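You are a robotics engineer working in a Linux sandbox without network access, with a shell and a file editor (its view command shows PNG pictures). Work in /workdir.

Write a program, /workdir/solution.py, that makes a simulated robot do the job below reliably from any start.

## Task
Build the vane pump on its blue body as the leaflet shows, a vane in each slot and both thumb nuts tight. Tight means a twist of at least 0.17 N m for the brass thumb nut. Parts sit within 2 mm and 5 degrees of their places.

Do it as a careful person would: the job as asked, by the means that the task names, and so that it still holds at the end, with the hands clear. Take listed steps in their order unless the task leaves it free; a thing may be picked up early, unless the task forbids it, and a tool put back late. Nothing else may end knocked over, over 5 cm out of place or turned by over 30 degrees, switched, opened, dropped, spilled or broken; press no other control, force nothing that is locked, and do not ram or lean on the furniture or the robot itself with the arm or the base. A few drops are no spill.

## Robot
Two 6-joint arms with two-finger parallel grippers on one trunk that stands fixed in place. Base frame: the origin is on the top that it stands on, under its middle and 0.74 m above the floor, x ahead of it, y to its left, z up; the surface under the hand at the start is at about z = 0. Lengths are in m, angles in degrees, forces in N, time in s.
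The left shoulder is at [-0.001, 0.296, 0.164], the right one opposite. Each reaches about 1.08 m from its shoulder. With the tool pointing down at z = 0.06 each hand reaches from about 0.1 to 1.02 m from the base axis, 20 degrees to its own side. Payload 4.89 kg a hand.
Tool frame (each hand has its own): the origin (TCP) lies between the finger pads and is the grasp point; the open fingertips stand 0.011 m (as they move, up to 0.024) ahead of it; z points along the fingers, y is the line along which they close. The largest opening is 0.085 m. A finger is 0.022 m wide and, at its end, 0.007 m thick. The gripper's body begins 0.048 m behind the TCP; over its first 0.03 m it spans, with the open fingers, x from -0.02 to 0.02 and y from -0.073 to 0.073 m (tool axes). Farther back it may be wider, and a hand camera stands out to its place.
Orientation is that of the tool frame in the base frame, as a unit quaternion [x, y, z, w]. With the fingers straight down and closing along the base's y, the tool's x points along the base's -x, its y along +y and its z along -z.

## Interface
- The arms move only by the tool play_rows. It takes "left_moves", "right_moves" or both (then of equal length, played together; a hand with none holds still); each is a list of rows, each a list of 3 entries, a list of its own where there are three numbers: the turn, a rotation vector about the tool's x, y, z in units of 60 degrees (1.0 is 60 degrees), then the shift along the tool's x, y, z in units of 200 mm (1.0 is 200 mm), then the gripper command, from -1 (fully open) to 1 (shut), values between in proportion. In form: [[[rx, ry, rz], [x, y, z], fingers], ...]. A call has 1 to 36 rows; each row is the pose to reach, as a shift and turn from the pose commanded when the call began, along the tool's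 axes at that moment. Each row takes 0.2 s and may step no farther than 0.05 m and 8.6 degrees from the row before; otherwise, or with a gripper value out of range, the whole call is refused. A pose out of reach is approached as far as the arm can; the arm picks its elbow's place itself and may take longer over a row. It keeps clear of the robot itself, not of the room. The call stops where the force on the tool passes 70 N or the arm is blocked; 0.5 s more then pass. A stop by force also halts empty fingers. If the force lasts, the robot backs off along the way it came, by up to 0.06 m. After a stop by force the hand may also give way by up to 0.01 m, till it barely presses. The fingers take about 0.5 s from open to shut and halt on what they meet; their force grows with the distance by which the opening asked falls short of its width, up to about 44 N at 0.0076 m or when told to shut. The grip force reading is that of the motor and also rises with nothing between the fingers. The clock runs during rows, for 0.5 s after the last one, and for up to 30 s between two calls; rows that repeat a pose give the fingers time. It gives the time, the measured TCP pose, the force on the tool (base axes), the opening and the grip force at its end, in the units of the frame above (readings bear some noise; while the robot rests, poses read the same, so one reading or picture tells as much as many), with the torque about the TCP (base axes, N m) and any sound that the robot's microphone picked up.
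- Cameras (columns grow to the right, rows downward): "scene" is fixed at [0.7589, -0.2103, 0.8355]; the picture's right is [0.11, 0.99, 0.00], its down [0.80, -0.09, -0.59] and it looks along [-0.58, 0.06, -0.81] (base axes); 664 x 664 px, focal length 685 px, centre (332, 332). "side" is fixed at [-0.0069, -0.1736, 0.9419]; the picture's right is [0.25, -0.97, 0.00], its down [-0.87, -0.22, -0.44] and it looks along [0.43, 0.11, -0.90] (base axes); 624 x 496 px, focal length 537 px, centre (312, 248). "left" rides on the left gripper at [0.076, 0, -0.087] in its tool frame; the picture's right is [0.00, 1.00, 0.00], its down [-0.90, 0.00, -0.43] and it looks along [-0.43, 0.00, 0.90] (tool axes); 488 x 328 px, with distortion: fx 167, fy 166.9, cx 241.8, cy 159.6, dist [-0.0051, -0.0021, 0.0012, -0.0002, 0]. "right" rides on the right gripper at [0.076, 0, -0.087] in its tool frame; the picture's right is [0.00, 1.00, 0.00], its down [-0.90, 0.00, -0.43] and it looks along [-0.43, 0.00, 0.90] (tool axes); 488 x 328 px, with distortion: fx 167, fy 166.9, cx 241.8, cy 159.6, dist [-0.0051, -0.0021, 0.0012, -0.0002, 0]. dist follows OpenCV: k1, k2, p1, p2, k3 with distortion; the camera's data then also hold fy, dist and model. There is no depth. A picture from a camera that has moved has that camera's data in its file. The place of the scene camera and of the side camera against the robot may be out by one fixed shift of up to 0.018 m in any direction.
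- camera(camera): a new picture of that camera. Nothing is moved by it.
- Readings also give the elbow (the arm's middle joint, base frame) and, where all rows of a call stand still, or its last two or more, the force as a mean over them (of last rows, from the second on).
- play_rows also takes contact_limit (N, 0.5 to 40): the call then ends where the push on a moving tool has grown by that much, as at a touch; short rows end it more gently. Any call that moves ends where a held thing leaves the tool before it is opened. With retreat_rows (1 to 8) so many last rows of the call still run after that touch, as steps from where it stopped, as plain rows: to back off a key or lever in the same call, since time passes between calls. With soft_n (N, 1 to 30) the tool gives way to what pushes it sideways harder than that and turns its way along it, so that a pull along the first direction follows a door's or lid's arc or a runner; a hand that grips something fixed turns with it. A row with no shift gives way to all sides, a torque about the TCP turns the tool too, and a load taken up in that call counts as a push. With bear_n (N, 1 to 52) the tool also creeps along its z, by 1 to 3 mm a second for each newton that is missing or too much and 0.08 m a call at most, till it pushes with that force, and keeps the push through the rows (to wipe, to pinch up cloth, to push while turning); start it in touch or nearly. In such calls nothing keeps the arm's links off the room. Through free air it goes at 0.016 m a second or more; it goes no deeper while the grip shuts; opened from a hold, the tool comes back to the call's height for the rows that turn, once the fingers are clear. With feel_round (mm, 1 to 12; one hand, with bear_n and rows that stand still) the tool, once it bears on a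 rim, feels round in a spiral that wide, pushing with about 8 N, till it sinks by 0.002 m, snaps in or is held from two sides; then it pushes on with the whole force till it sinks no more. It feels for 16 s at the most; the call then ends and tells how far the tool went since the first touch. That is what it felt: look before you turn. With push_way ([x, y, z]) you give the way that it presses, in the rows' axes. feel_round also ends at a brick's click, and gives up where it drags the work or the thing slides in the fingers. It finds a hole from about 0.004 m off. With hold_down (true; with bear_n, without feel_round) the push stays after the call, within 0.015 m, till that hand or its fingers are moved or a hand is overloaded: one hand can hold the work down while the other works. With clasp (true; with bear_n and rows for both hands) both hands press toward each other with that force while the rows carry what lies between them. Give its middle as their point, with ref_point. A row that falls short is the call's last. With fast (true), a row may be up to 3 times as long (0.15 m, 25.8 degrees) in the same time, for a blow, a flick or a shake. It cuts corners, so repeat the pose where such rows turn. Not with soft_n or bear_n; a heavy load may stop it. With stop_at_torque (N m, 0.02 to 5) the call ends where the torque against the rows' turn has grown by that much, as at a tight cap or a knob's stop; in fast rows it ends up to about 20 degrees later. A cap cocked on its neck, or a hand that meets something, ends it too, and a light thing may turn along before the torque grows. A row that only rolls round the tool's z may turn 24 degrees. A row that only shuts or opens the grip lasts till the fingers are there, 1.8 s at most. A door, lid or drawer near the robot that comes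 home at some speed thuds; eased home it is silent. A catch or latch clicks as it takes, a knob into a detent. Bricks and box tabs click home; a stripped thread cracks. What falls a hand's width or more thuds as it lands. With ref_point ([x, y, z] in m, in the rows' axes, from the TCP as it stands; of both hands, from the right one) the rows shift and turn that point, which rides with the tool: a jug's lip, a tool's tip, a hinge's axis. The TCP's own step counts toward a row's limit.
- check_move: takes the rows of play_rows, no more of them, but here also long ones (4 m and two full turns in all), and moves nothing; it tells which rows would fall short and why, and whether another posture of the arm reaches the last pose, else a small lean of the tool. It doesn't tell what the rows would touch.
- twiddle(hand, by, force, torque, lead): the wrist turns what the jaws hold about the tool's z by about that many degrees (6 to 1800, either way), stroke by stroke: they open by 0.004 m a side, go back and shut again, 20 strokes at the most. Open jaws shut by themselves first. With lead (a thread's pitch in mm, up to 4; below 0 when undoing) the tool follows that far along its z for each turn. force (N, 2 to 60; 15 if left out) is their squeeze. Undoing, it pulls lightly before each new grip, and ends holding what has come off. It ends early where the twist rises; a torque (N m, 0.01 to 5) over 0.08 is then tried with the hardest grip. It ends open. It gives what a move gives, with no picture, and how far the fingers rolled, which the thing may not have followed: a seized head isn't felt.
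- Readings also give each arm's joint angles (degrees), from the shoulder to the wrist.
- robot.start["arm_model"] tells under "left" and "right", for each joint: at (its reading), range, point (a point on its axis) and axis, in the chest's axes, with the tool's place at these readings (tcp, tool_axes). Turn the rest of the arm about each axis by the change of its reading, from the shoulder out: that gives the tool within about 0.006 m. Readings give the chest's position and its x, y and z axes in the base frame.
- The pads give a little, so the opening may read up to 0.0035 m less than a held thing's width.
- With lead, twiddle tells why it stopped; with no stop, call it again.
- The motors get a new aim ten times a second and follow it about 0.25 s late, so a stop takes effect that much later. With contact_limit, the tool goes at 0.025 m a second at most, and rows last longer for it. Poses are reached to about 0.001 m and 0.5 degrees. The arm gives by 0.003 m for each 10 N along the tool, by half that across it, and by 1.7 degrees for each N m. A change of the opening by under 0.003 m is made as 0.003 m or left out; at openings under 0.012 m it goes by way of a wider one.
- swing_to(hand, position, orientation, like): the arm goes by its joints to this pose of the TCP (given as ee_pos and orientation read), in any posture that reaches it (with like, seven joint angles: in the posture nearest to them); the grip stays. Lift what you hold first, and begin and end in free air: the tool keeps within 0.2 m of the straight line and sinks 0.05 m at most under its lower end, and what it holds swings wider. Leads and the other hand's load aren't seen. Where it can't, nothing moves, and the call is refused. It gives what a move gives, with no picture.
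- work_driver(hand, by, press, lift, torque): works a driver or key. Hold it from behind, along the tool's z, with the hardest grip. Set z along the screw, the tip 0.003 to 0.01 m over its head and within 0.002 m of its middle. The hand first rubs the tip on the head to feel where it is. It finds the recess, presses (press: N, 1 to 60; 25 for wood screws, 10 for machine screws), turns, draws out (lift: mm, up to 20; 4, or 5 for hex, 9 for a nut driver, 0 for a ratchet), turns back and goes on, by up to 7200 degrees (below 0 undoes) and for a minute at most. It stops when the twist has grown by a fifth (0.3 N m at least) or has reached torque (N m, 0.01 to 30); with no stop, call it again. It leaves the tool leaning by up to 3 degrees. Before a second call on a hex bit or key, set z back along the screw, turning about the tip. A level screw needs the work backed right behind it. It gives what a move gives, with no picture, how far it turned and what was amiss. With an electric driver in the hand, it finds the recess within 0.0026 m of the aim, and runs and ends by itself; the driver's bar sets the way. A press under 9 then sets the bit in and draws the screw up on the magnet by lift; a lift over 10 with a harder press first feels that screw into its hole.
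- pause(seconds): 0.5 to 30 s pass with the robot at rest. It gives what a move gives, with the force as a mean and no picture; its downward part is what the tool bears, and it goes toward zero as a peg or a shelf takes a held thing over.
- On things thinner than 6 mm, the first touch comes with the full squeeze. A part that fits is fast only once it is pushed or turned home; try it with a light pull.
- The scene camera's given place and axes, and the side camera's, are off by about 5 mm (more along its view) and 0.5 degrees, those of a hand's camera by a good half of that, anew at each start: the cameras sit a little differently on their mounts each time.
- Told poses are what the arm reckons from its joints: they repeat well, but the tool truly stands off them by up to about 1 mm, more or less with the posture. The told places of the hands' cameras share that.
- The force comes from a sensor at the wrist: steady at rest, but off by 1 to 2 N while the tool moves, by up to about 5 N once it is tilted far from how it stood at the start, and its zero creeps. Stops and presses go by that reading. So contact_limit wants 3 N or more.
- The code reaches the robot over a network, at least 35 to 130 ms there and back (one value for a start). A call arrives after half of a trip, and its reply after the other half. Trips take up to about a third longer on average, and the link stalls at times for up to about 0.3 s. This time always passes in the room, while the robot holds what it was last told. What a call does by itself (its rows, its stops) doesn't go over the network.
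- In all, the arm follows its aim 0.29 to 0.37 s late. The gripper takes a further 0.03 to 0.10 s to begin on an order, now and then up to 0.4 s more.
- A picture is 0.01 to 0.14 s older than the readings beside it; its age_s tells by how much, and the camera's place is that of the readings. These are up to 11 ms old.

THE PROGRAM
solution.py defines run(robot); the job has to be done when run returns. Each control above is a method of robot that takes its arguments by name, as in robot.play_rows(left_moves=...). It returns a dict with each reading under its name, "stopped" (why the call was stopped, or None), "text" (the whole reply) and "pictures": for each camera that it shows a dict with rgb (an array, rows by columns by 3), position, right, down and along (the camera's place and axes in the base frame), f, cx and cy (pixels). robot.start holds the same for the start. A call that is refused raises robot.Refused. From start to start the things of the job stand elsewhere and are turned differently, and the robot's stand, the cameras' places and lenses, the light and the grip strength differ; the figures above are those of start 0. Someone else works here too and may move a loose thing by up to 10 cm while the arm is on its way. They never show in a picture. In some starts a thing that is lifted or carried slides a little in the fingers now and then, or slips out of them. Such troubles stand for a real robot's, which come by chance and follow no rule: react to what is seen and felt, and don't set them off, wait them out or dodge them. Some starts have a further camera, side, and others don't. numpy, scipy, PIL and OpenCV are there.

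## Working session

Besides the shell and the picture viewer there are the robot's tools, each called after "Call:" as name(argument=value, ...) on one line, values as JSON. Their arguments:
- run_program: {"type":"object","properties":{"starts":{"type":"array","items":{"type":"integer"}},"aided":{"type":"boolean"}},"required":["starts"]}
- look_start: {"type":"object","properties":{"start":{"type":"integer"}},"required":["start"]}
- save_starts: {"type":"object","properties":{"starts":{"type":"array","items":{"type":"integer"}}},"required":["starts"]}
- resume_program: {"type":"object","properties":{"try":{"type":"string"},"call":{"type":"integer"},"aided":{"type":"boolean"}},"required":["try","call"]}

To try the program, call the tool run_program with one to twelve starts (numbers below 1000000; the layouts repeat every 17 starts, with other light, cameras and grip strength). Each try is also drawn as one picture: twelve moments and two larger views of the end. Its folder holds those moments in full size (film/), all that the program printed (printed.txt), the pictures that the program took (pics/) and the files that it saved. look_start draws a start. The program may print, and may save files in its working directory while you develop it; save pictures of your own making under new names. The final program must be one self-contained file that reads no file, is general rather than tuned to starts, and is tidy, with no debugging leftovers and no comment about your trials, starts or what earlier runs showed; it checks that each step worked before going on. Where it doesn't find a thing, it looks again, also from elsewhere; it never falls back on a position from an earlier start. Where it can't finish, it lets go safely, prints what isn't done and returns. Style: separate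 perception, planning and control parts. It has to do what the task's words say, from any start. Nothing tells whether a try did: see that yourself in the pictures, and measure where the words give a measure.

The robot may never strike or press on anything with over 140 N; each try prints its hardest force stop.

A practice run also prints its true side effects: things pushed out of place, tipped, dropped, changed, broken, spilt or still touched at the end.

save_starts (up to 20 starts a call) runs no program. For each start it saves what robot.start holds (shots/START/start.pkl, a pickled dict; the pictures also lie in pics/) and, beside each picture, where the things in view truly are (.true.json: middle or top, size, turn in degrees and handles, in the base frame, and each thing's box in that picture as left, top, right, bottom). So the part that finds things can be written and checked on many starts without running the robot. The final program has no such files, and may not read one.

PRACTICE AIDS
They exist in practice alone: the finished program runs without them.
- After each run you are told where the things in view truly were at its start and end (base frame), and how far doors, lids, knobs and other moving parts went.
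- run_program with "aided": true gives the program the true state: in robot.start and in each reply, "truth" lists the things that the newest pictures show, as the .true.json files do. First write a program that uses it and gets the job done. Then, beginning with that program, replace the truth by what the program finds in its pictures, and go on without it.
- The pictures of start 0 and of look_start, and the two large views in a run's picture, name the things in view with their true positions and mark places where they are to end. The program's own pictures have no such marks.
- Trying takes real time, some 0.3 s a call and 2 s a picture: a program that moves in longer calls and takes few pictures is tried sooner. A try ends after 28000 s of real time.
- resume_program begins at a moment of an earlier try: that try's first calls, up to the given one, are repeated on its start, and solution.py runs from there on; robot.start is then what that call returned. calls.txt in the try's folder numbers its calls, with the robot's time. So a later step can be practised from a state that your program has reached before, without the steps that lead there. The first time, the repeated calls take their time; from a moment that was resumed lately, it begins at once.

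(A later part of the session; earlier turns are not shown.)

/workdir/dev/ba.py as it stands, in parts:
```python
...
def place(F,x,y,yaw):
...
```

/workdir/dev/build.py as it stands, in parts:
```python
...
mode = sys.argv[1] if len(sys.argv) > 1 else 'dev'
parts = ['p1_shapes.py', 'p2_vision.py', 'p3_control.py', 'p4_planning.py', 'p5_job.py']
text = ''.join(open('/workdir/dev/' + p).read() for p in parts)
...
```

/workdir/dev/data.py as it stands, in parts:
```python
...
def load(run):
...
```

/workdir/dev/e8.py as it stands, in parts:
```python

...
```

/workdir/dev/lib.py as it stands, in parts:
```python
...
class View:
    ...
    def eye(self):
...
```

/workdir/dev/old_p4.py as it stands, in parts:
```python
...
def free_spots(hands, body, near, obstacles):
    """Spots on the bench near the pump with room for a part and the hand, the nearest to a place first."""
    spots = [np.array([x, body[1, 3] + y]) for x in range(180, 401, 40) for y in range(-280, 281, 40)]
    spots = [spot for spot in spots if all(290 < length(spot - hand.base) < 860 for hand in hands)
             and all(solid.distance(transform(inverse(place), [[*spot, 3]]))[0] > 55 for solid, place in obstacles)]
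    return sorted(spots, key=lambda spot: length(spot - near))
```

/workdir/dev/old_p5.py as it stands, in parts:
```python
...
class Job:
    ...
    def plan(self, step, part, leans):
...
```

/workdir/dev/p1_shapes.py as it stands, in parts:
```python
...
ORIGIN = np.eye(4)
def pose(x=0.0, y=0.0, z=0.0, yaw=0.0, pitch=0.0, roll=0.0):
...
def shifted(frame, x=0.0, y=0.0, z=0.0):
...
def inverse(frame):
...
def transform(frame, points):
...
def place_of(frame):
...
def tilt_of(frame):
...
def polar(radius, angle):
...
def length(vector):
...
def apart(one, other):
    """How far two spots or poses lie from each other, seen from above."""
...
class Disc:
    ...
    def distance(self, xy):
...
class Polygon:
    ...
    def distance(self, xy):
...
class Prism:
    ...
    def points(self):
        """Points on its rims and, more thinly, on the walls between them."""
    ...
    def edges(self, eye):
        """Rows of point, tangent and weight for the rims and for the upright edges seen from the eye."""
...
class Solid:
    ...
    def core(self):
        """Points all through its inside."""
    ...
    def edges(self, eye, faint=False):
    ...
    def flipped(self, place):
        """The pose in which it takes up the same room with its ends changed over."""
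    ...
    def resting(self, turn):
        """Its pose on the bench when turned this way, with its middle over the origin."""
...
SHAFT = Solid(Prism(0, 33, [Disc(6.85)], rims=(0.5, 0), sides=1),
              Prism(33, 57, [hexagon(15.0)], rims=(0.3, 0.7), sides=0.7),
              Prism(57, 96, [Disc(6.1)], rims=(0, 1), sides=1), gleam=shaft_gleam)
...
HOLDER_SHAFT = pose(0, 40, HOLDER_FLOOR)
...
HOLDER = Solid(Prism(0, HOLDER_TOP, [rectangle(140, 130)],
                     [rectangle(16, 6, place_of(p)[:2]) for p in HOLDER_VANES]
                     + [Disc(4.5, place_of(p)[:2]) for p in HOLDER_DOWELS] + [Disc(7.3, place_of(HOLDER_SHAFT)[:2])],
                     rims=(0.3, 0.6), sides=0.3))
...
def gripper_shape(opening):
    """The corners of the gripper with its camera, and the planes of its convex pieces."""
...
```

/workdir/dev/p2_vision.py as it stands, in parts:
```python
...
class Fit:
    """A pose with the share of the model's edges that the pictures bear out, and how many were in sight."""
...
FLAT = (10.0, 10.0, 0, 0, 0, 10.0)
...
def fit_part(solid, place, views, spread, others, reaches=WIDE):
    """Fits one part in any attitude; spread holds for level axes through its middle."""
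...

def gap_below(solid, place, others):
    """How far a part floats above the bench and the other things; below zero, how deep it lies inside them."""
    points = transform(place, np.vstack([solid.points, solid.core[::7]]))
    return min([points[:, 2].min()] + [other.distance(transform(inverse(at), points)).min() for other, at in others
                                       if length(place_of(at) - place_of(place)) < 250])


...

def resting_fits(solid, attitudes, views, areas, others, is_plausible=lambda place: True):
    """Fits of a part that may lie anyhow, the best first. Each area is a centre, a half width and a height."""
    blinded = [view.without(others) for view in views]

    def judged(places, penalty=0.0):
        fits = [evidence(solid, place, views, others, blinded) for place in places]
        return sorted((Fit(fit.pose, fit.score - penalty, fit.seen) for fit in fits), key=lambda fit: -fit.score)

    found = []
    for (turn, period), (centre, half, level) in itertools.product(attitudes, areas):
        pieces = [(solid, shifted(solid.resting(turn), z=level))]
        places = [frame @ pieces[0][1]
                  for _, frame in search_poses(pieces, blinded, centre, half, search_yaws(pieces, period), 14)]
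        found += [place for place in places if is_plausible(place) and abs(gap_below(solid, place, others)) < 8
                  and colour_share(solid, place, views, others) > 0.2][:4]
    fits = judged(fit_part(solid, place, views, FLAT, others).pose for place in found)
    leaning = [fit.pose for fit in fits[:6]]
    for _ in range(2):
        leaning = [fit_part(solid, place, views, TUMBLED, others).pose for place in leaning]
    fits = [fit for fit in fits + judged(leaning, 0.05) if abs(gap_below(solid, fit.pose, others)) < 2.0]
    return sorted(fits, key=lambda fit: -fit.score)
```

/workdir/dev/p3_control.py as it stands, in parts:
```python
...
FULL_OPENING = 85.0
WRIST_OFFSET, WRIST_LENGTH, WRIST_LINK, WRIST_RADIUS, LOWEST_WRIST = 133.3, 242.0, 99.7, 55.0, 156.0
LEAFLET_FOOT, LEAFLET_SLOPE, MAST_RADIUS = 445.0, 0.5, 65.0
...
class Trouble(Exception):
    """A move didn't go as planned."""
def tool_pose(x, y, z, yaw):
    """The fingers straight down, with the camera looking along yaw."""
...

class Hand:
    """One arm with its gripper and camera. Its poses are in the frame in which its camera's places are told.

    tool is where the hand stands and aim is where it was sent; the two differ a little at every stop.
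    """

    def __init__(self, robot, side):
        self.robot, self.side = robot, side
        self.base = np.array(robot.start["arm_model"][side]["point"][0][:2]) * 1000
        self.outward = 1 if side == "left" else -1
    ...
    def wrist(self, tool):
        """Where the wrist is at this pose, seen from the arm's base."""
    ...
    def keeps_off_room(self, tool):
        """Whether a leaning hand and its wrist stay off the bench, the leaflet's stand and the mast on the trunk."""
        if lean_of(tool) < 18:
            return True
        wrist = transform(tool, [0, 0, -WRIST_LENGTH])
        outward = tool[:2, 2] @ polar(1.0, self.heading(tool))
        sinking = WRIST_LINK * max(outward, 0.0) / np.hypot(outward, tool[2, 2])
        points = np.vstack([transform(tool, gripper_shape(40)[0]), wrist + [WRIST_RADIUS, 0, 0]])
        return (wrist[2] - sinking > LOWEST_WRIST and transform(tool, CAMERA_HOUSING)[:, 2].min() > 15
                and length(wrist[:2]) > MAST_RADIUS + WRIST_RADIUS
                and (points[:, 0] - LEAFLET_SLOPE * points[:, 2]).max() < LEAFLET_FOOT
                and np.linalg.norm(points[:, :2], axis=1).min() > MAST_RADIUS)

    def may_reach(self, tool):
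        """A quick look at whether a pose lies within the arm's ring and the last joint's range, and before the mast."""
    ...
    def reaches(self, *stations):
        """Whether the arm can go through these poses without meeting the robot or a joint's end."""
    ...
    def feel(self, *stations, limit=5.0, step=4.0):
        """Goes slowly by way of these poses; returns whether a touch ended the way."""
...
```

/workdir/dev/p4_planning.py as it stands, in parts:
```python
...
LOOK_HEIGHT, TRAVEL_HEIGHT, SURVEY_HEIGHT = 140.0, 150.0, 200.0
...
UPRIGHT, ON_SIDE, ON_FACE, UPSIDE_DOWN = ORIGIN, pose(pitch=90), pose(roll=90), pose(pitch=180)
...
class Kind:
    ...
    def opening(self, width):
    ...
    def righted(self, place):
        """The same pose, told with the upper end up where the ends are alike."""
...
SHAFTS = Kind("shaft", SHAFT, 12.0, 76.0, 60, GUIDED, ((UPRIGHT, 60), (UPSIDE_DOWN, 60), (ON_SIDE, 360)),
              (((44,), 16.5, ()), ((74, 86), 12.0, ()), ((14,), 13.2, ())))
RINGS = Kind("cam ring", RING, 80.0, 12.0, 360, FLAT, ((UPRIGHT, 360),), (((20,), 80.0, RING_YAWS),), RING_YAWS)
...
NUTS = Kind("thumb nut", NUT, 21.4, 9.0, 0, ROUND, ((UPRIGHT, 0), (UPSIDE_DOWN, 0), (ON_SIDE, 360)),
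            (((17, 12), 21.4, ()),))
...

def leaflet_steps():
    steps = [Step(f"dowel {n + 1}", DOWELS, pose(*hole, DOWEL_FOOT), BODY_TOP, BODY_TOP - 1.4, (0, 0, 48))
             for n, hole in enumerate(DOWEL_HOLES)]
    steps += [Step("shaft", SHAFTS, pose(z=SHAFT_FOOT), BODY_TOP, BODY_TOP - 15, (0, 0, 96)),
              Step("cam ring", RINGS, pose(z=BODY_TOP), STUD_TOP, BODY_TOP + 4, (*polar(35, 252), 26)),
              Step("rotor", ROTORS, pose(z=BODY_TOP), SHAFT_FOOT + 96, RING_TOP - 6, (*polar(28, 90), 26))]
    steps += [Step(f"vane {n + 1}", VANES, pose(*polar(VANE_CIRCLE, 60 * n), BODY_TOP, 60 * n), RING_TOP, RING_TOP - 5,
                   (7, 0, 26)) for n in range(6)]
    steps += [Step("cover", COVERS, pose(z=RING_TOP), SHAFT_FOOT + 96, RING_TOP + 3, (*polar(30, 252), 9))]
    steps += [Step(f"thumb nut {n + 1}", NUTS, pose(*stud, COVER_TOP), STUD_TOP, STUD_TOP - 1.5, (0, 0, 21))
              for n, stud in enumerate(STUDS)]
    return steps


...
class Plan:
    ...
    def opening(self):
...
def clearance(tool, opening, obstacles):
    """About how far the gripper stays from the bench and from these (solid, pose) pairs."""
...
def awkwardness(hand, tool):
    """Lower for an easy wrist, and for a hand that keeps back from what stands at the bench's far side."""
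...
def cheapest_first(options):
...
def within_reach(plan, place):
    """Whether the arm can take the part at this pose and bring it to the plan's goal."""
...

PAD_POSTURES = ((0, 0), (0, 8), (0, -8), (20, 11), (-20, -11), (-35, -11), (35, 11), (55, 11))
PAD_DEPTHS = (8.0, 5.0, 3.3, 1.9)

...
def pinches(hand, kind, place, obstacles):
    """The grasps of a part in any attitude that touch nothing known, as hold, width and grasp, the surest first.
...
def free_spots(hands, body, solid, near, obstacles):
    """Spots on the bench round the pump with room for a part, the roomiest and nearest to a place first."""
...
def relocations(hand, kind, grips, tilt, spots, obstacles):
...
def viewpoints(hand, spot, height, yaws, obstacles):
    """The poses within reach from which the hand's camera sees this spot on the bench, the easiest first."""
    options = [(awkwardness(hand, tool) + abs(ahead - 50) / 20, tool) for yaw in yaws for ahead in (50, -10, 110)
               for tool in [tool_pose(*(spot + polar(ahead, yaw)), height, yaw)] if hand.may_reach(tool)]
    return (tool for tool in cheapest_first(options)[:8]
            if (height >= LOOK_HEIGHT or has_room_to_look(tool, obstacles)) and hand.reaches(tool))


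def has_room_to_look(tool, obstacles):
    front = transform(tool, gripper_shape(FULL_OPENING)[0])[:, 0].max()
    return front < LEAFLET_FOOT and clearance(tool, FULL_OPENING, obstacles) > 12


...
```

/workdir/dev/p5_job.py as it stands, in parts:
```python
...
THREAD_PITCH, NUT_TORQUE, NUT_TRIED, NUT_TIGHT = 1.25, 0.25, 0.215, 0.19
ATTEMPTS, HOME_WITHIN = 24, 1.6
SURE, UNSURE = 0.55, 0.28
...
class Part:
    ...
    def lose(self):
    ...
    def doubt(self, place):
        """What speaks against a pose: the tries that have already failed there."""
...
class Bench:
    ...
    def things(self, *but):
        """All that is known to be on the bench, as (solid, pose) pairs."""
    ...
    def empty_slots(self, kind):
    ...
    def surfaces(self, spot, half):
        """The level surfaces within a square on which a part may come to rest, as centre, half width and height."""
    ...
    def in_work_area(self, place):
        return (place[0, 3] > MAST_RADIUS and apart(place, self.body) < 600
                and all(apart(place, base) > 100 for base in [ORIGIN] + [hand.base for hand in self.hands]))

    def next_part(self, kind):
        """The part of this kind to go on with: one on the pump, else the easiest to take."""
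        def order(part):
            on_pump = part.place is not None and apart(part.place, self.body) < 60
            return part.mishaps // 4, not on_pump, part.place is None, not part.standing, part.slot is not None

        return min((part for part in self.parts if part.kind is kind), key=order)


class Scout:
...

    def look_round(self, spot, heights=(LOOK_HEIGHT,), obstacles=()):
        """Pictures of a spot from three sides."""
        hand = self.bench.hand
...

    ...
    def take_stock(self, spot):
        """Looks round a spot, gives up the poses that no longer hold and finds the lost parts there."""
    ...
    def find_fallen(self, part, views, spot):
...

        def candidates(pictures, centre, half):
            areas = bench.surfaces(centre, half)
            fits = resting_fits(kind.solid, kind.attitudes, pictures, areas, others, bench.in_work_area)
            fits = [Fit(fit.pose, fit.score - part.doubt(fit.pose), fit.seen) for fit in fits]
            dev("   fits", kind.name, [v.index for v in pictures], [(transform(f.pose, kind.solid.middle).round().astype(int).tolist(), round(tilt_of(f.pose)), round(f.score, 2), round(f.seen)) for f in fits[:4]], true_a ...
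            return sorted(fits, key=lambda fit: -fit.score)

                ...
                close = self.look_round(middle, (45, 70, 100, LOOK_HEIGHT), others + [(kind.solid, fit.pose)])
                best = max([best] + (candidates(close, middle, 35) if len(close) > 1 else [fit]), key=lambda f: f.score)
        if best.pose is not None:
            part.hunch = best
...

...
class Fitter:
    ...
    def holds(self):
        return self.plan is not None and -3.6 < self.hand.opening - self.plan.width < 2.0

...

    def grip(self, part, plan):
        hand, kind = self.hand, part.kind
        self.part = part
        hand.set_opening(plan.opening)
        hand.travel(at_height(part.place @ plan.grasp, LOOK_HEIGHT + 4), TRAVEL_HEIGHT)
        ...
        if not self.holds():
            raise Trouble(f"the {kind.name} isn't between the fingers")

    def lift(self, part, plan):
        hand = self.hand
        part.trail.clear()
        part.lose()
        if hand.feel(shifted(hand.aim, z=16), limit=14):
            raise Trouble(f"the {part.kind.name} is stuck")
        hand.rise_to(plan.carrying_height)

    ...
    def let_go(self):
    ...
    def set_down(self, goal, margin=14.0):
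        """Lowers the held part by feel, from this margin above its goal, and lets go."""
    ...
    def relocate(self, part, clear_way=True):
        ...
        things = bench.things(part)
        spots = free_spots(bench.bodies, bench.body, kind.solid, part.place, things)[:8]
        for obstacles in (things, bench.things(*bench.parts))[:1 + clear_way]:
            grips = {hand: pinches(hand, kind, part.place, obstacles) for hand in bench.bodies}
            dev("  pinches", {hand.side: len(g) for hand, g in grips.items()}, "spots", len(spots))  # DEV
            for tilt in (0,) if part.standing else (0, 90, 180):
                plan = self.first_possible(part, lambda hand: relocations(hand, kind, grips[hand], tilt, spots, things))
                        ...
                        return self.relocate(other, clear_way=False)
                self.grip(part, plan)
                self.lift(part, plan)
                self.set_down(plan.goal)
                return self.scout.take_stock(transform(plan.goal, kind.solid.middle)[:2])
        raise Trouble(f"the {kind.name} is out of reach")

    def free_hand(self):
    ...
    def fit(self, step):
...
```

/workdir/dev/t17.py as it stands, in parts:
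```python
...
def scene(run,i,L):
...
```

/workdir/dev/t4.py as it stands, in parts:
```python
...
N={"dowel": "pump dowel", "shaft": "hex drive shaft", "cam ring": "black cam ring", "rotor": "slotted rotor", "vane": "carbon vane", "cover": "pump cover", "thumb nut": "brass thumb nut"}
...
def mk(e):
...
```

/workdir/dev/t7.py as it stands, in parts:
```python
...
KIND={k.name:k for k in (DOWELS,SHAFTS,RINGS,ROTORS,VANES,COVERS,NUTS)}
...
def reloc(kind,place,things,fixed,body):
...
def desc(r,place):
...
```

View /tmp/a.png

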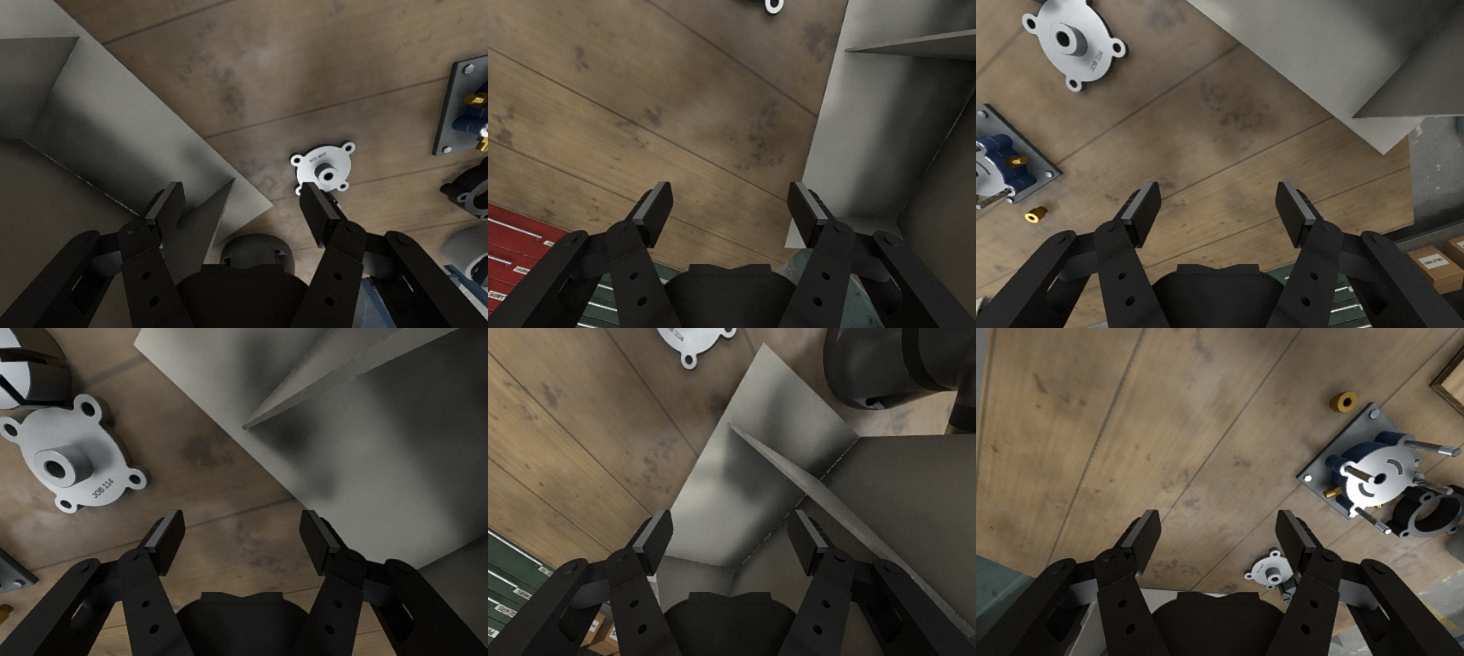

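```bash
cd /workdir/runs/031_start5/film && python - <<'EOF'
import cv2,numpy as np,glob
fs=sorted(glob.glob('*.png'))
ims=[cv2.resize(cv2.imread(fs[i]),None,fx=0.6,fy=0.6) for i in (0,3,6,8,9,11)]
print(ims[0].shape)
cv2.imwrite('/tmp/a.png',np.vstack([np.hstack(ims[:3]),np.hstack(ims[3:])]))
EOF
cd /workdir; python - <<'EOF'
import json,glob
for s in range(17):
    f=sorted(glob.glob(f'/workdir/shots/{s}/pics/*scene*.true.json'))
    if not f: print(s,'none'); continue
    T=json.load(open(f[0])); T=T if isinstance(T,list) else T.get('things',T)
    print(s,[(t['name'][:14],[round(1000*a) for a in t.get('centre',t.get('top',[0]))],[round(1000*a) for a in t.get('size',[])],t.get('yaw')) for t in T if 'leaf' in t['name'] or 'stand' in t['name'] or 'body' in t['name']])
EOF
```

```text
(240, 384, 3)
0 [('vane pump leaf', [628, -84, 133], [420, 193, 265], -89.0)]
1 [('vane pump leaf', [607, -61, 133], [420, 193, 265], -88.0)]
2 [('vane pump leaf', [610, 197, 133], [420, 193, 265], -84.0)]
3 [('change gear le', [589, -85, 133], [420, 193, 265], -90.0)]
4 [('vane pump leaf', [579, 35, 133], [420, 193, 265], -91.0), ('change gear le', [539, -635, 133], [420, 193, 265], -90.0)]
5 [('vane pump leaf', [596, 79, 133], [420, 193, 265], -92.0)]
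6 [('vane pump leaf', [588, 31, 133], [420, 193, 265], -89.0), ('change gear le', [589, -635, 133], [420, 193, 265], -90.0)]
7 [('vane pump leaf', [609, 64, 133], [420, 193, 265], -89.0)]
8 [('vane pump leaf', [622, 260, 133], [420, 193, 265], -88.0), ('change gear le', [589, -485, 133], [420, 193, 265], -90.0)]
9 [('vane pump leaf', [551, -46, 133], [420, 193, 265], -98.0), ('change gear le', [539, -635, 133], [420, 193, 265], -90.0)]
10 [('change gear le', [539, -685, 133], [420, 193, 265], -90.0)]
11 [('vane pump leaf', [603, 184, 133], [420, 193, 265], -91.0)]
12 [('vane pump leaf', [591, -65, 133], [420, 193, 265], -98.0)]
13 [('vane pump leaf', [609, 10, 133], [420, 193, 265], -83.0)]
14 [('vane pump leaf', [564, -12, 133], [420, 193, 265], -75.0), ('change gear le', [589, -685, 133], [420, 193, 265], -90.0)]
15 [('vane pump leaf', [610, 88, 133], [420, 193, 265], -94.0), ('change gear le', [589, -585, 133], [420, 193, 265], -90.0)]
16 [('vane pump leaf', [597, 52, 133], [420, 193, 265], -91.0), ('change gear le', [588, -585, 133], [420, 193, 265], -90.0)]
```

View /tmp/a.png

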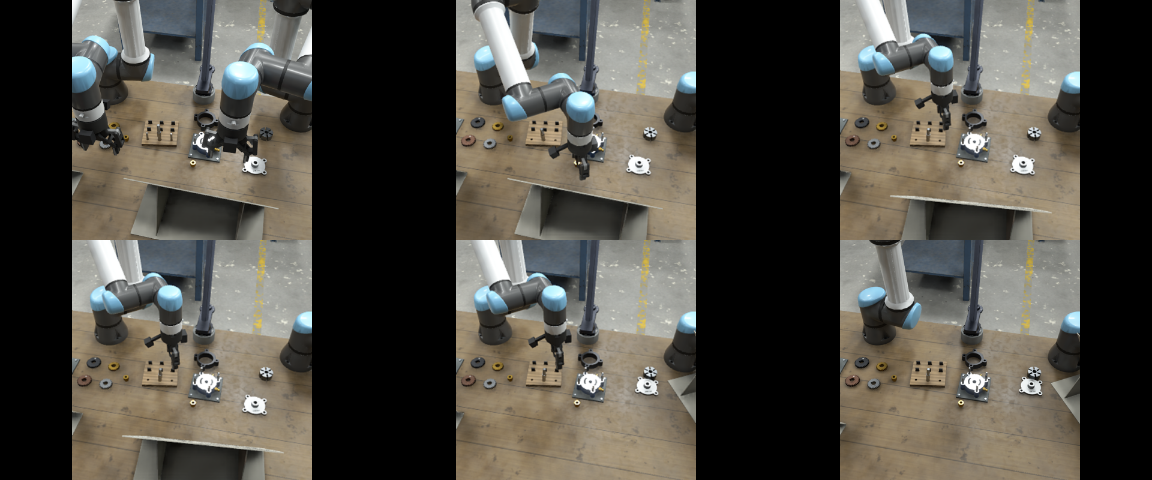

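```bash
cd /workdir/dev && python - <<'EOF'
def sub(f,*pairs):
    p=open(f).read()
    for a,b in pairs:
        assert p.count(a)==1,(f,a,p.count(a))
        p=p.replace(a,b)
    open(f,'w').write(p)
sub('p2_vision.py',
('''def resting_fits(solid, attitudes, views, areas, others, is_plausible=lambda place: True):
    """Fits of a part that may lie anyhow, the best first. Each area is a centre, a half width and a height."""
''','''def resting_fits(solid, attitudes, views, areas, others, is_plausible=lambda place: True, guesses=()):
    """Fits of a part that may lie anyhow, the best first: within areas, each a centre, a half width and a height,
    or near one of the guessed poses."""
'''),
('''    leaning = [fit.pose for fit in fits[:6]]
''','''    reversals = [solid.flipped(fit.pose) @ pose(z=shift) for fit in fits[:1] if abs(fit.pose[2, 2]) < 0.8
                 for shift in (-6, 0, 6)]
    fits = fits[:6] + judged(fit_part(solid, place, views, FLAT, others).pose for place in reversals) + fits[6:]
    leaning = [fit.pose for fit in fits[:6 + len(reversals)] + judged(guesses)[:3]]
'''))
sub('p3_control.py',
('''class Hand:
''','''def keeps_off_leaflet(points):
    """Whether these points stay before the nearest place that the leaflet's sloping stand may have."""
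    return (points[:, 0] - LEAFLET_SLOPE * points[:, 2]).max() < LEAFLET_FOOT


class Hand:
'''),
('''                and length(wrist[:2]) > MAST_RADIUS + WRIST_RADIUS
                and (points[:, 0] - LEAFLET_SLOPE * points[:, 2]).max() < LEAFLET_FOOT
''','''                and length(wrist[:2]) > MAST_RADIUS + WRIST_RADIUS and keeps_off_leaflet(points)
'''))
sub('p4_planning.py',
("(((44,), 16.5, ()), ((74, 86), 12.0, ()), ((14,), 13.2, ())))","(((45,), 16.5, ()), ((74, 86), 12.0, ()), ((16,), 13.8, ())))"),
("PAD_POSTURES = ((0, 0), (0, 8), (0, -8), (20, 11), (-20, -11), (-35, -11), (35, 11), (55, 11))\nPAD_DEPTHS = (8.0, 5.0, 3.3, 1.9)",
 "PAD_POSTURES = ((0, 0), (0, 8), (0, -8), (20, 11), (-20, -11), (-35, -11), (35, 11), (55, 11), (35, -11), (-35, 11))\nPAD_DEPTHS = (8.0, 5.0, 3.3, 1.7)"),
('''    options = [(awkwardness(hand, tool) + abs(ahead - 50) / 20, tool) for yaw in yaws for ahead in (50, -10, 110)
               for tool in [tool_pose(*(spot + polar(ahead, yaw)), height, yaw)] if hand.may_reach(tool)]
    return (tool for tool in cheapest_first(options)[:8]
            if (height >= LOOK_HEIGHT or has_room_to_look(tool, obstacles)) and hand.reaches(tool))


def has_room_to_look(tool, obstacles):
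    front = transform(tool, gripper_shape(FULL_OPENING)[0])[:, 0].max()
    return front < LEAFLET_FOOT and clearance(tool, FULL_OPENING, obstacles) > 12
''','''    options, leeway = [], min(60.0, 12 + height / 3)
    for yaw, off in itertools.product(yaws, (0, -leeway, leeway)):
        tool = tool_pose(*(spot + polar(50 + off, yaw)), height, yaw)
        if hand.may_reach(tool) and keeps_off_leaflet(transform(tool, gripper_shape(FULL_OPENING)[0])):
            options.append((awkwardness(hand, tool) + abs(off) / 20, tool))
    return (tool for tool in cheapest_first(options)[:8]
            if (height >= LOOK_HEIGHT or clearance(tool, FULL_OPENING, obstacles) > 12) and hand.reaches(tool))
'''),
('''def leaflet_steps():''','''def leaning_in(slot):
    """The poses in which a rod that has dropped back into its hole may stay leaning."""
    return [slot @ pose(z=5, yaw=bearing, pitch=11) @ pose(z=-4, yaw=-bearing) for bearing in range(0, 360, 15)]


def leaflet_steps():'''))
sub('p5_job.py',
('''        return (place[0, 3] > MAST_RADIUS and apart(place, self.body) < 600
''','''        return (place[0, 3] > 0 and apart(place, self.body) < 600
'''),
('''    def next_part(self, kind):''','''    def oddity(self, kind, place):
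        """What speaks against a thin part out here, where the leaflet's stand and other jobs' things show like edges."""
        middle = transform(place, kind.solid.middle)
        return 0.3 * (kind.thin and (middle[0] > LEAFLET_FOOT - 10 or apart(middle, self.body) > 450))

    def next_part(self, kind):'''),
("    def look_round(self, spot, heights=(LOOK_HEIGHT,), obstacles=()):","    def look_round(self, spot, heights=(LOOK_HEIGHT, SURVEY_HEIGHT), obstacles=()):"),
('''        def candidates(pictures, centre, half):
            areas = bench.surfaces(centre, half)
            fits = resting_fits(kind.solid, kind.attitudes, pictures, areas, others, bench.in_work_area)
            fits = [Fit(fit.pose, fit.score - part.doubt(fit.pose), fit.seen) for fit in fits]
''','''        holes = [bench.holder @ slot for slot in bench.empty_slots(kind) if kind.solid.gleam]

        def candidates(pictures, centre, half, *guesses):
            guesses += tuple(place for hole in holes if apart(hole, centre) < half for place in leaning_in(hole))
            fits = resting_fits(kind.solid, kind.attitudes, pictures, bench.surfaces(centre, half), others,
                                bench.in_work_area, guesses)
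            fits = [Fit(f.pose, f.score - part.doubt(f.pose) - bench.oddity(kind, f.pose), f.seen) for f in fits]
'''),
('''                best = max([best] + (candidates(close, middle, 35) if len(close) > 1 else [fit]), key=lambda f: f.score)
''','''                closer = candidates(close, middle, 35, fit.pose) if len(close) > 1 else [fit]
                best = max([best] + closer, key=lambda other: other.score)
'''),
("-3.6 < self.hand.opening - self.plan.width < 2.0","-3.6 < self.hand.opening - self.plan.width < 2.5"),
('''    def grip(self, part, plan):
        hand, kind = self.hand, part.kind
''','''    def grip(self, part, plan):
        """Shuts the fingers on a part; returns False, with an empty hand, if it is the other end of the shaft."""
        hand, kind = self.hand, part.kind
'''),
('''            raise Trouble(f"the {kind.name} isn't between the fingers")
''','''            raise Trouble(f"the {kind.name} isn't between the fingers")
        if kind is SHAFTS and plan.width < 15 and (hand.opening > THICK_END) != (plan.width > THICK_END):
            self.let_go()
            part.place, part.slot = SHAFT.flipped(part.place), None
            return False
        return True
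'''),
("ATTEMPTS, HOME_WITHIN = 24, 1.6","ATTEMPTS, HOME_WITHIN, THICK_END = 24, 1.6, 12.9"),
('''        part.trail.clear()
        part.lose()
        if hand.feel(shifted(hand.aim, z=16), limit=14):
''','''        way_out = part.place[:3, 2] if 3 < tilt_of(part.place) < 20 else ORIGIN[:3, 2]
        part.trail.clear()
        part.lose()
        if hand.feel(shifted(hand.aim, *(16 * way_out)), limit=14):
'''),
('''        spots = free_spots(bench.bodies, bench.body, kind.solid, part.place, things)[:8]
        for obstacles''','''        spots = free_spots(bench.bodies, bench.body, kind.solid, part.place, things)
        spots = [spot for spot in spots if apart(spot, transform(part.place, kind.solid.middle)) > 40][:8]
        for obstacles'''),
("            for tilt in (0,) if part.standing else (0, 90, 180):","            for tilt in (0, 90, 180)[:1 + round(tilt_of(part.place) / 90)]:"),
('''                self.grip(part, plan)
                self.lift(part, plan)
                self.set_down(plan.goal)
                return self.scout.take_stock(transform(plan.goal, kind.solid.middle)[:2])
''','''                if self.grip(part, plan):
                    self.lift(part, plan)
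                    self.set_down(plan.goal)
                    self.scout.take_stock(transform(plan.goal, kind.solid.middle)[:2])
                return None
'''),
('''        self.grip(part, plan)
        if kind is SHAFTS and self.hand.opening > SHAFTS.width + 0.7:
            self.let_go()
            part.place, part.slot = SHAFT.flipped(part.place), None
            return False
''','''        if not self.grip(part, plan):
            return False
'''))
EOF
python build.py; python - <<'EOF'
import json,glob,numpy as np
for s in range(17):
    T={}
    for f in sorted(glob.glob(f'/workdir/shots/{s}/pics/*.true.json')):
        t=json.load(open(f)); t=t if isinstance(t,list) else t.get('things',t)
        for a in t: T[(a['name'],tuple(a.get('centre',a.get('top'))))]=a
    if s==0: print(sorted({k[0] for k in T}))
    b=[k[1] for k in T if k[0] in('blue pump housing','blue pump body','pump body')]
    names=["pump dowel","hex drive shaft","black cam ring","slotted rotor","carbon vane","pump cover","brass thumb nut"]
    print(s,b, {n[-5:]:(max(round(1000*k[1][0]) for k in T if k[0]==n), max(round(1000*np.hypot(k[1][0]-b[0][0],k[1][1]-b[0][1])) for k in T if k[0]==n) if b else 0) for n in names if any(k[0]==n for k in T)})
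EOF
```

```text
dev 2004 lines
['black cam ring', 'brass thumb nut', 'bright steel gear', 'carbon vane', 'hex drive shaft', 'pump cover', 'pump dowel', 'slotted rotor', 'vane pump leaflet']
0 [] {'dowel': (374, 0), 'shaft': (357, 0), ' ring': (153, 0), 'rotor': (313, 0), ' vane': (329, 0), 'cover': (419, 0), 'b nut': (299, 0)}
1 [] {'dowel': (357, 0), 'shaft': (353, 0), ' ring': (280, 0), 'rotor': (181, 0), ' vane': (310, 0), 'cover': (413, 0), 'b nut': (464, 0)}
2 [] {'dowel': (259, 0), 'shaft': (256, 0), ' ring': (57, 0), 'rotor': (243, 0), ' vane': (211, 0), 'cover': (395, 0), 'b nut': (434, 0)}
3 [] {'dowel': (288, 0), 'shaft': (269, 0), ' ring': (50, 0), 'rotor': (167, 0), ' vane': (244, 0), 'cover': (376, 0), 'b nut': (374, 0)}
4 [] {'dowel': (383, 0), 'shaft': (378, 0), ' ring': (126, 0), 'rotor': (182, 0), ' vane': (336, 0), 'cover': (352, 0), 'b nut': (447, 0)}
5 [] {'dowel': (300, 0), 'shaft': (294, 0), ' ring': (153, 0), 'rotor': (182, 0), ' vane': (253, 0), 'cover': (340, 0), 'b nut': (384, 0)}
6 [] {'dowel': (421, 0), 'shaft': (396, 0), ' ring': (284, 0), 'rotor': (201, 0), ' vane': (381, 0), 'cover': (267, 0), 'b nut': (224, 0)}
7 [] {'dowel': (353, 0), 'shaft': (335, 0), ' ring': (148, 0), 'rotor': (187, 0), ' vane': (308, 0), 'cover': (355, 0), 'b nut': (465, 0)}
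8 [] {'dowel': (379, 0), 'shaft': (364, 0), ' ring': (119, 0), 'rotor': (268, 0), ' vane': (333, 0), 'cover': (425, 0), 'b nut': (246, 0)}
9 [] {'dowel': (266, 0), 'shaft': (266, 0), ' ring': (100, 0), 'rotor': (226, 0), ' vane': (218, 0), 'cover': (111, 0), 'b nut': (346, 0)}
10 [] {'dowel': (256, 0), 'shaft': (235, 0), ' ring': (180, 0), 'rotor': (377, 0), ' vane': (213, 0), 'cover': (355, 0), 'b nut': (388, 0)}
11 [] {'dowel': (283, 0), 'shaft': (260, 0), ' ring': (119, 0), 'rotor': (367, 0), ' vane': (241, 0), 'cover': (352, 0), 'b nut': (485, 0)}
12 [] {'dowel': (214, 0), 'shaft': (216, 0), ' ring': (300, 0), 'rotor': (375, 0), ' vane': (170, 0), 'cover': (126, 0), 'b nut': (401, 0)}
13 [] {'dowel': (444, 0), 'shaft': (442, 0), ' ring': (219, 0), 'rotor': (396, 0), ' vane': (396, 0), 'cover': (345, 0), 'b nut': (456, 0)}
14 [] {'dowel': (285, 0), 'shaft': (268, 0), ' ring': (367, 0), 'rotor': (85, 0), ' vane': (240, 0), 'cover': (200, 0), 'b nut': (384, 0)}
15 [] {'dowel': (258, 0), 'shaft': (248, 0), ' ring': (146, 0), 'rotor': (105, 0), ' vane': (211, 0), 'cover': (365, 0), 'b nut': (450, 0)}
16 [] {'shaft': (247, 0), ' ring': (266, 0), 'rotor': (211, 0), 'cover': (400, 0), 'b nut': (401, 0)}
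```

```bash
cd /workdir/dev && cat > sub.py <<'EOF'
def sub(f,*pairs):
    p=open(f).read()
    for a,b in pairs:
        assert p.count(a)==1,(f,a,p.count(a))
        p=p.replace(a,b)
    open(f,'w').write(p)
EOF
python - <<'EOF'
from sub import sub
sub('p5_job.py',('''        middle = transform(place, kind.solid.middle)
        return 0.3 * (kind.thin and (middle[0] > LEAFLET_FOOT - 10 or apart(middle, self.body) > 450))
''','''        middle = transform(place, kind.solid.middle)
        front = max([LEAFLET_FOOT - 10] + [transform(at, solid.points)[:, 0].max() + 10 for solid, at in self.things()
                                           if solid is HOLDER])
        return 0.3 * (kind.thin and (middle[0] > front or apart(middle, self.body) > 450))
'''))
EOF
python build.py; cat > t18.py <<'EOF'
from t17 import *
from t7 import reloc, desc, H
CASES=[('031_start14',(60,63,69,78,81),(275,-255,53)),('031_start5',(43,46,52,235,238),(303,-133,53))]
run,firsts,c=CASES[int(sys.argv[1])]
L=load(run)
for first in firsts:
    views=[mk(e) for e in L[first:first+3]]
    others=scene(run,first,L); holder=others[1][1]
    c=np.array([t for t in L[first]['truth'] if t['name']==N['shaft']][0]['centre'])*1000
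    t0=time.time()
    fits=resting_fits(SHAFT,SHAFTS.attitudes,views,[(np.array(c[:2]),35,z) for z in (0,14)],others,guesses=leaning_in(holder@HOLDER_SHAFT))
    print(run[4:],first,int(views[0].eye[2]),[((transform(f.pose,SHAFT.middle)-c).round(1).tolist(),round(tilt_of(f.pose),1),round(np.degrees(np.arctan2(f.pose[1,2],f.pose[0,2])))%360,round(f.score,2)) for f in fits[:3]],f'{time.time()-t0:.0f}s',flush=True)
    if fits and tilt_of(fits[0].pose)<20:
        print('    ',(inverse(holder@HOLDER_SHAFT)@fits[0].pose)[:3,3].round(1),desc(reloc(SHAFTS,fits[0].pose,others,others[:2],others[0][1]),fits[0].pose))
EOF
(python t18.py 0 > /tmp/o0 2>&1 & python t18.py 1 > /tmp/o1 2>&1; wait; cat /tmp/o0 /tmp/o1)
```

```text
dev 2006 lines
start14 60 232 [([0.2, 0.8, -0.7], 11.8, 327, 0.65), ([0.2, 0.8, -0.7], 11.8, 327, 0.64), ([0.8, 0.7, 2.4], 11.8, 326, 0.51)] 4s
     [-1.5 -0.8  0.3] right blockers=0 tilt=0 grips=[303, 356] spots=5 w=16.5 tip=[ 1.  1. 37.] leans 5u/11 goal=[ 360. -205.    0.]
start14 63 136 [([0.7, 0.1, -0.4], 11.5, 330, 0.65), ([0.9, -0.1, 0.8], 11.5, 331, 0.63), ([-1.0, -16.1, 9.1], 7.7, 283, 0.23)] 5s
     [-0.2 -0.9  0.5] right blockers=0 tilt=0 grips=[304, 357] spots=5 w=16.5 tip=[ 1.  1. 37.] leans 4d/11 goal=[ 360. -205.    0.]
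start14 69 158 [([0.4, 0.1, -0.8], 11.4, 327, 0.45), ([0.8, 0.1, 0.6], 12.7, 332, 0.38), ([-0.1, -1.0, 0.8], 11.4, 314, 0.25)] 6s
     [-0.6 -0.7  0.1] right blockers=0 tilt=0 grips=[300, 351] spots=5 w=16.5 tip=[ 1.  1. 37.] leans 5u/10 goal=[ 360. -205.    0.]
start14 78 233 [([0.1, -0.0, -1.1], 11.8, 328, 0.61), ([-0.0, 0.1, -1.9], 11.9, 319, 0.56), ([0.0, 0.1, -1.9], 11.9, 319, 0.55)] 4s
     [-0.9 -1.4 -0.1] right blockers=0 tilt=0 grips=[297, 364] spots=5 w=16.5 tip=[ 1.  1. 37.] leans 4u/11 goal=[ 360. -205.    0.]
start14 81 136 [([-12.6, 28.0, 9.0], 180.0, 11, 0.09), ([-14.6, 25.5, 9.0], 0.0, 0, 0.07), ([-23.7, 23.7, 9.0], 180.0, 31, 0.06)] 4s
start5 43 230 [([1.0, -2.2, -6.2], 12.0, 2, 0.48), ([5.1, -0.3, 9.0], 180.0, 11, 0.23), ([3.0, 2.6, 9.0], 0.0, 0, 0.2)] 6s
     [ 0.6 -0.  -5.2] NONE [315, 338] 0
start5 46 134 [([-0.6, -0.9, -0.4], 11.9, 6, 0.52), ([-0.6, -0.9, -0.4], 11.9, 6, 0.52), ([-0.4, -0.8, 0.7], 10.6, 15, 0.35)] 6s
     [-0.1 -1.4  0.7] NONE [356, 350] 0
start5 52 134 [([-0.6, -0.9, -0.2], 11.9, 6, 0.54), ([-0.6, -0.9, -0.2], 11.9, 6, 0.54), ([-0.9, -1.0, -0.3], 12.6, 7, 0.5)] 6s
     [-0.2 -1.5  0.8] NONE [358, 351] 0
start5 235 229 [([-0.8, -0.8, -1.6], 12.2, 36, 0.58), ([-1.0, -1.1, -1.9], 13.1, 37, 0.55), ([2.5, 0.7, 8.1], 178.1, 185, 0.27)] 5s
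     [ 0.5 -1.3 -0.5] NONE [356, 344] 0
start5 238 135 [([-0.5, -0.7, -0.2], 12.0, 37, 0.54), ([-0.5, -0.7, -0.2], 12.0, 37, 0.53), ([-1.2, 0.1, 0.6], 11.5, 46, 0.18)] 6s
     [ 0.5 -0.8  0.9] NONE [365, 351] 0
```

```bash
cd /workdir/dev && grep -n "def free_spots" -A42 p4_planning.py && grep -n "oddity" p5_job.py
```

```text
247:def free_spots(hands, body, solid, near, obstacles):
248-    """Spots on the bench round the pump with room for a part, the roomiest and nearest to a place first."""
249-    options = []
250-    for x, y in itertools.product(range(160, 401, 40), range(-240, 241, 40)):
251-        spot = np.array([x, body[1, 3] + y])
252-        room = min(other.distance(transform(inverse(at), [[*spot, 3]]))[0] for other, at in obstacles)
253-        reaching = sum(290 < length(spot - hand.base) < 860 for hand in hands)
254-        extent = max(solid.radius, solid.height / 2)
255-        if reaching and room > extent + 22 and x + extent < LEAFLET_FOOT - 25:
256-            options.append((apart(spot, near) - 3 * min(room, 90) - 150 * reaching, spot))
257-    return cheapest_first(options)
258-
259-
260-def can_be_stood_up(hand, kind, place, obstacles):
261-    """Whether the hand has room to lean toward the upper end of a part that lies at this pose."""
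262-    bearing = np.degrees(np.arctan2(place[1, 2], place[0, 2]))
263-    tools = (pose(*transform(place, kind.solid.middle)[:2], 10, bearing + 180 * end, 55) @ pose(z=24) @ DOWN
264-             for end in range(1 + kind.two_ended))
265-    return any(hand.may_reach(tool) and clearance(shifted(tool, z=10), 35, obstacles) > 6 for tool in tools)
266-
267-
268-def settings_down(hand, kind, hold, width, grasp, tilt, spots, obstacles):
269-    """Plans that set a held part on one of the spots, with its axis this far from upright."""
270-    turns = [pose(pitch=pitch) @ inverse(at_height(hold, 0)) for pitch in (0, 90, 180, 270)]
271-    spare = 3.0 if tilt == 0 else -3.0
272-    for turn in turns:
273-        rest = kind.solid.resting(turn)
274-        if (abs(tilt_of(kind.righted(rest)) - tilt) < 1 and lean_of(rest @ grasp) < 58
275-                and clearance(shifted(rest, z=-spare) @ grasp, width, []) > 0):
276-            for spot in spots:
277-                goals = [pose(*spot, 0, yaw) @ rest for yaw in ALL_ROUND]
278-                goals = cheapest_first((awkwardness(hand, goal @ grasp), goal) for goal in goals
279-                                       if hand.may_reach(goal @ grasp))
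280-                clear = (goal for goal in goals if (tilt != 90 or can_be_stood_up(hand, kind, goal, obstacles))
281-                         and clearance(shifted(goal, z=10) @ grasp, kind.opening(width), obstacles) > 6)
282-                yield from (Plan(hand, kind, grasp, width, goal) for goal in itertools.islice(clear, 2))
283-
284-
285-def relocations(hand, kind, grips, tilt, spots, obstacles):
286-    for hold, width, grasp in grips:
287-        yield from itertools.islice(settings_down(hand, kind, hold, width, grasp, tilt, spots, obstacles), 4)
288-
289-
113:    def oddity(self, kind, place):
293:            fits = [Fit(f.pose, f.score - part.doubt(f.pose) - bench.oddity(kind, f.pose), f.seen) for f in fits]
```

```bash
cd /workdir/dev && python - <<'EOF'
from sub import sub
sub('p2_vision.py',('''def gap_below(solid, place, others):
    """How far a part floats above the bench and the other things; below zero, how deep it lies inside them."""
    points = transform(place, np.vstack([solid.points, solid.core[::7]]))
    return min([points[:, 2].min()] + [other.distance(transform(inverse(at), points)).min() for other, at in others
                                       if length(place_of(at) - place_of(place)) < 250])
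''','''def gap_to(solid, place, others):
    """How far a part stays from the other things; below zero, how deep it lies inside them."""
    points = transform(place, np.vstack([solid.points, solid.core[::7]]))
    return min((other.distance(transform(inverse(at), points)).min() for other, at in others if apart(at, place) < 250),
               default=np.inf)


def gap_below(solid, place, others):
    """How far a part floats above the bench and the other things."""
    return min(transform(place, solid.points)[:, 2].min(), gap_to(solid, place, others))
'''))
sub('p4_planning.py',("range(-240, 241, 40)","range(-280, 281, 40)"),
('''        extent = max(solid.radius, solid.height / 2)
        if reaching and room > extent + 22 and x + extent < LEAFLET_FOOT - 25:
''','''        if reaching and room > solid.radius + 22 and x + max(solid.radius, solid.height / 2) < LEAFLET_FOOT - 25:
'''),
('''                         and clearance(shifted(goal, z=10) @ grasp, kind.opening(width), obstacles) > 6)
''','''                         and clearance(shifted(goal, z=10) @ grasp, kind.opening(width), obstacles) > 6
                         and gap_to(kind.solid, goal, obstacles) > 15)
'''))
EOF
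python build.py; cat > t19.py <<'EOF'
# relocation chains for odd poses in real layouts
from t17 import *
from t7 import H, KIND, desc
def reloc(kind,place,things,fixed,body):
    spots=[s for s in free_spots(H,body,kind.solid,place,things) if apart(s,transform(place,kind.solid.middle))>40][:8]
    for n,obst in enumerate((things,fixed)):
        grips={h:pinches(h,kind,place,obst) for h in H}
        for tilt in (0,90,180)[:1+round(tilt_of(place)/90)]:
            for h in H:
                for plan in itertools.islice(relocations(h,kind,grips[h],tilt,spots,things),60):
                    if within_reach(plan,place): return plan,n,tilt,[len(g) for g in grips.values()],len(spots)
    return None,n,None,[len(g) for g in grips.values()],len(spots)
def chain(kind,place,others):
    out=[]
    for _ in range(5):
        t0=time.time(); r=reloc(kind,place,others,others[:2],others[0][1])
        out.append(desc(r,place)+f' {time.time()-t0:.0f}s')
        if not r[0] or r[2]==0: break
        place=kind.righted(r[0].goal)
    return '\n        '.join(out)
if __name__=='__main__':
  for run,first,c in [('031_start0',88,(158,195)),('031_start6',55,(159,85)),('031_start12',83,(201,218)),('031_start14',755,(359,115)),('031_start5',46,(300,-300)),('031_start3',39,(308,257))][int(sys.argv[1])::2]:
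    L=load(run); others=scene(run,first,L)
    for kind in (SHAFTS,NUTS):
        place=pose(*c,0,20)@kind.solid.resting(UPSIDE_DOWN)
        print(run[4:],kind.name,chain(kind,place,others),flush=True)
    if run=='031_start5':
        print('leaning',chain(SHAFTS,leaning_in(others[1][1]@HOLDER_SHAFT)[3],others))
EOF
(python t19.py 0 > /tmp/o0 2>&1 & python t19.py 1 > /tmp/o1 2>&1; wait; cat /tmp/o0 /tmp/o1)
```

```text
dev 2011 lines
start0 shaft right blockers=0 tilt=90 grips=[293, 203] spots=8 w=16.5 tip=[ 5. -8. 59.] leans 35d/55 goal=[158. 178.   8.] 3s
        right blockers=0 tilt=0 grips=[64, 27] spots=8 w=16.5 tip=[ 2. -3. 39.] leans 55u/35 goal=[160. 194.   0.] 1s
start0 thumb nut right blockers=0 tilt=90 grips=[170, 128] spots=8 w=21.4 tip=[ 3. -5. 11.] leans 55u/35 goal=[195. 145.  11.] 2s
        right blockers=0 tilt=0 grips=[32, 37] spots=8 w=21.4 tip=[-1.  1. 11.] leans 55u/35 goal=[240. 114.   0.] 0s
start12 shaft right blockers=0 tilt=90 grips=[313, 224] spots=8 w=16.5 tip=[ 5. -8. 59.] leans 35d/55 goal=[322. 191.   8.] 4s
        right blockers=0 tilt=0 grips=[63, 37] spots=8 w=16.5 tip=[ 2. -3. 39.] leans 55u/35 goal=[240. 175.   0.] 1s
start12 thumb nut right blockers=0 tilt=90 grips=[180, 140] spots=8 w=21.4 tip=[ 3. -5. 11.] leans 55u/35 goal=[231. 169.  11.] 2s
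        right blockers=0 tilt=0 grips=[42, 37] spots=8 w=21.4 tip=[-1.  1. 11.] leans 55u/35 goal=[280. 215.   0.] 1s
start5 shaft right blockers=0 tilt=90 grips=[210, 255] spots=8 w=16.5 tip=[ 5.  8. 59.] leans 35d/55 goal=[360. -98.   8.] 2s
        right blockers=0 tilt=0 grips=[64, 60] spots=8 w=16.5 tip=[ 2.  3. 39.] leans 55u/35 goal=[360. -66.   0.] 1s
start5 thumb nut right blockers=0 tilt=90 grips=[75, 77] spots=8 w=21.4 tip=[ 0.  6. 11.] leans 55u/35 goal=[ 400. -237.   11.] 1s
        right blockers=0 tilt=0 grips=[40, 39] spots=8 w=21.4 tip=[-0. -1. 11.] leans 55u/35 goal=[ 400. -146.    0.] 0s
leaning right blockers=0 tilt=0 grips=[350, 354] spots=8 w=16.5 tip=[ 0.  1. 37.] leans 8d/8 goal=[ 360. -106.    0.] 6s
start6 shaft right blockers=0 tilt=90 grips=[252, 222] spots=8 w=16.5 tip=[ 5. -8. 59.] leans 35d/55 goal=[208. 125.   8.] 4s
        right blockers=0 tilt=0 grips=[62, 62] spots=8 w=12.0 tip=[ 2. -3. 68.] leans 55u/35 goal=[160.  45.   0.] 1s
start6 thumb nut right blockers=0 tilt=90 grips=[152, 140] spots=8 w=21.4 tip=[ 5. -3. 11.] leans 55u/35 goal=[160. 115.  11.] 2s
        right blockers=0 tilt=0 grips=[46, 41] spots=8 w=21.4 tip=[-1.  1. 11.] leans 55u/35 goal=[160.  45.   0.] 1s
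start14 shaft right blockers=0 tilt=90 grips=[254, 273] spots=8 w=16.5 tip=[ 9.  0. 59.] leans 35d/55 goal=[336. 198.   8.] 3s
        right blockers=0 tilt=0 grips=[59, 56] spots=8 w=16.5 tip=[ 1.  0. 36.] leans 35d/55 goal=[320. 196.   0.] 1s
start14 thumb nut right blockers=0 tilt=90 grips=[145, 157] spots=8 w=21.4 tip=[-0. -6. 11.] leans 55u/35 goal=[400. 106.  11.] 2s
        right blockers=0 tilt=0 grips=[41, 43] spots=8 w=21.4 tip=[ 0.  1. 11.] leans 55u/35 goal=[360. 156.   0.] 1s
start3 shaft left blockers=0 tilt=90 grips=[281, 247] spots=8 w=16.5 tip=[ 8. -5. 59.] leans 35d/55 goal=[336. 233.   8.] 3s
        left blockers=0 tilt=0 grips=[26, 60] spots=8 w=16.5 tip=[ 1. -1. 39.] leans 55u/35 goal=[360. 355.   0.] 0s
start3 thumb nut right blockers=0 tilt=90 grips=[152, 141] spots=8 w=21.4 tip=[-3. -5. 11.] leans 55u/35 goal=[365. 266.  11.] 1s
        right blockers=0 tilt=0 grips=[43, 43] spots=8 w=21.4 tip=[ 1.  1. 11.] leans 55u/35 goal=[400. 315.   0.] 0s
```

```bash
cd /workdir/dev && python build.py dev e8.py && python -m pyflakes ../solution.py 2>/dev/null | head
```

```text
dev 2034 lines
```

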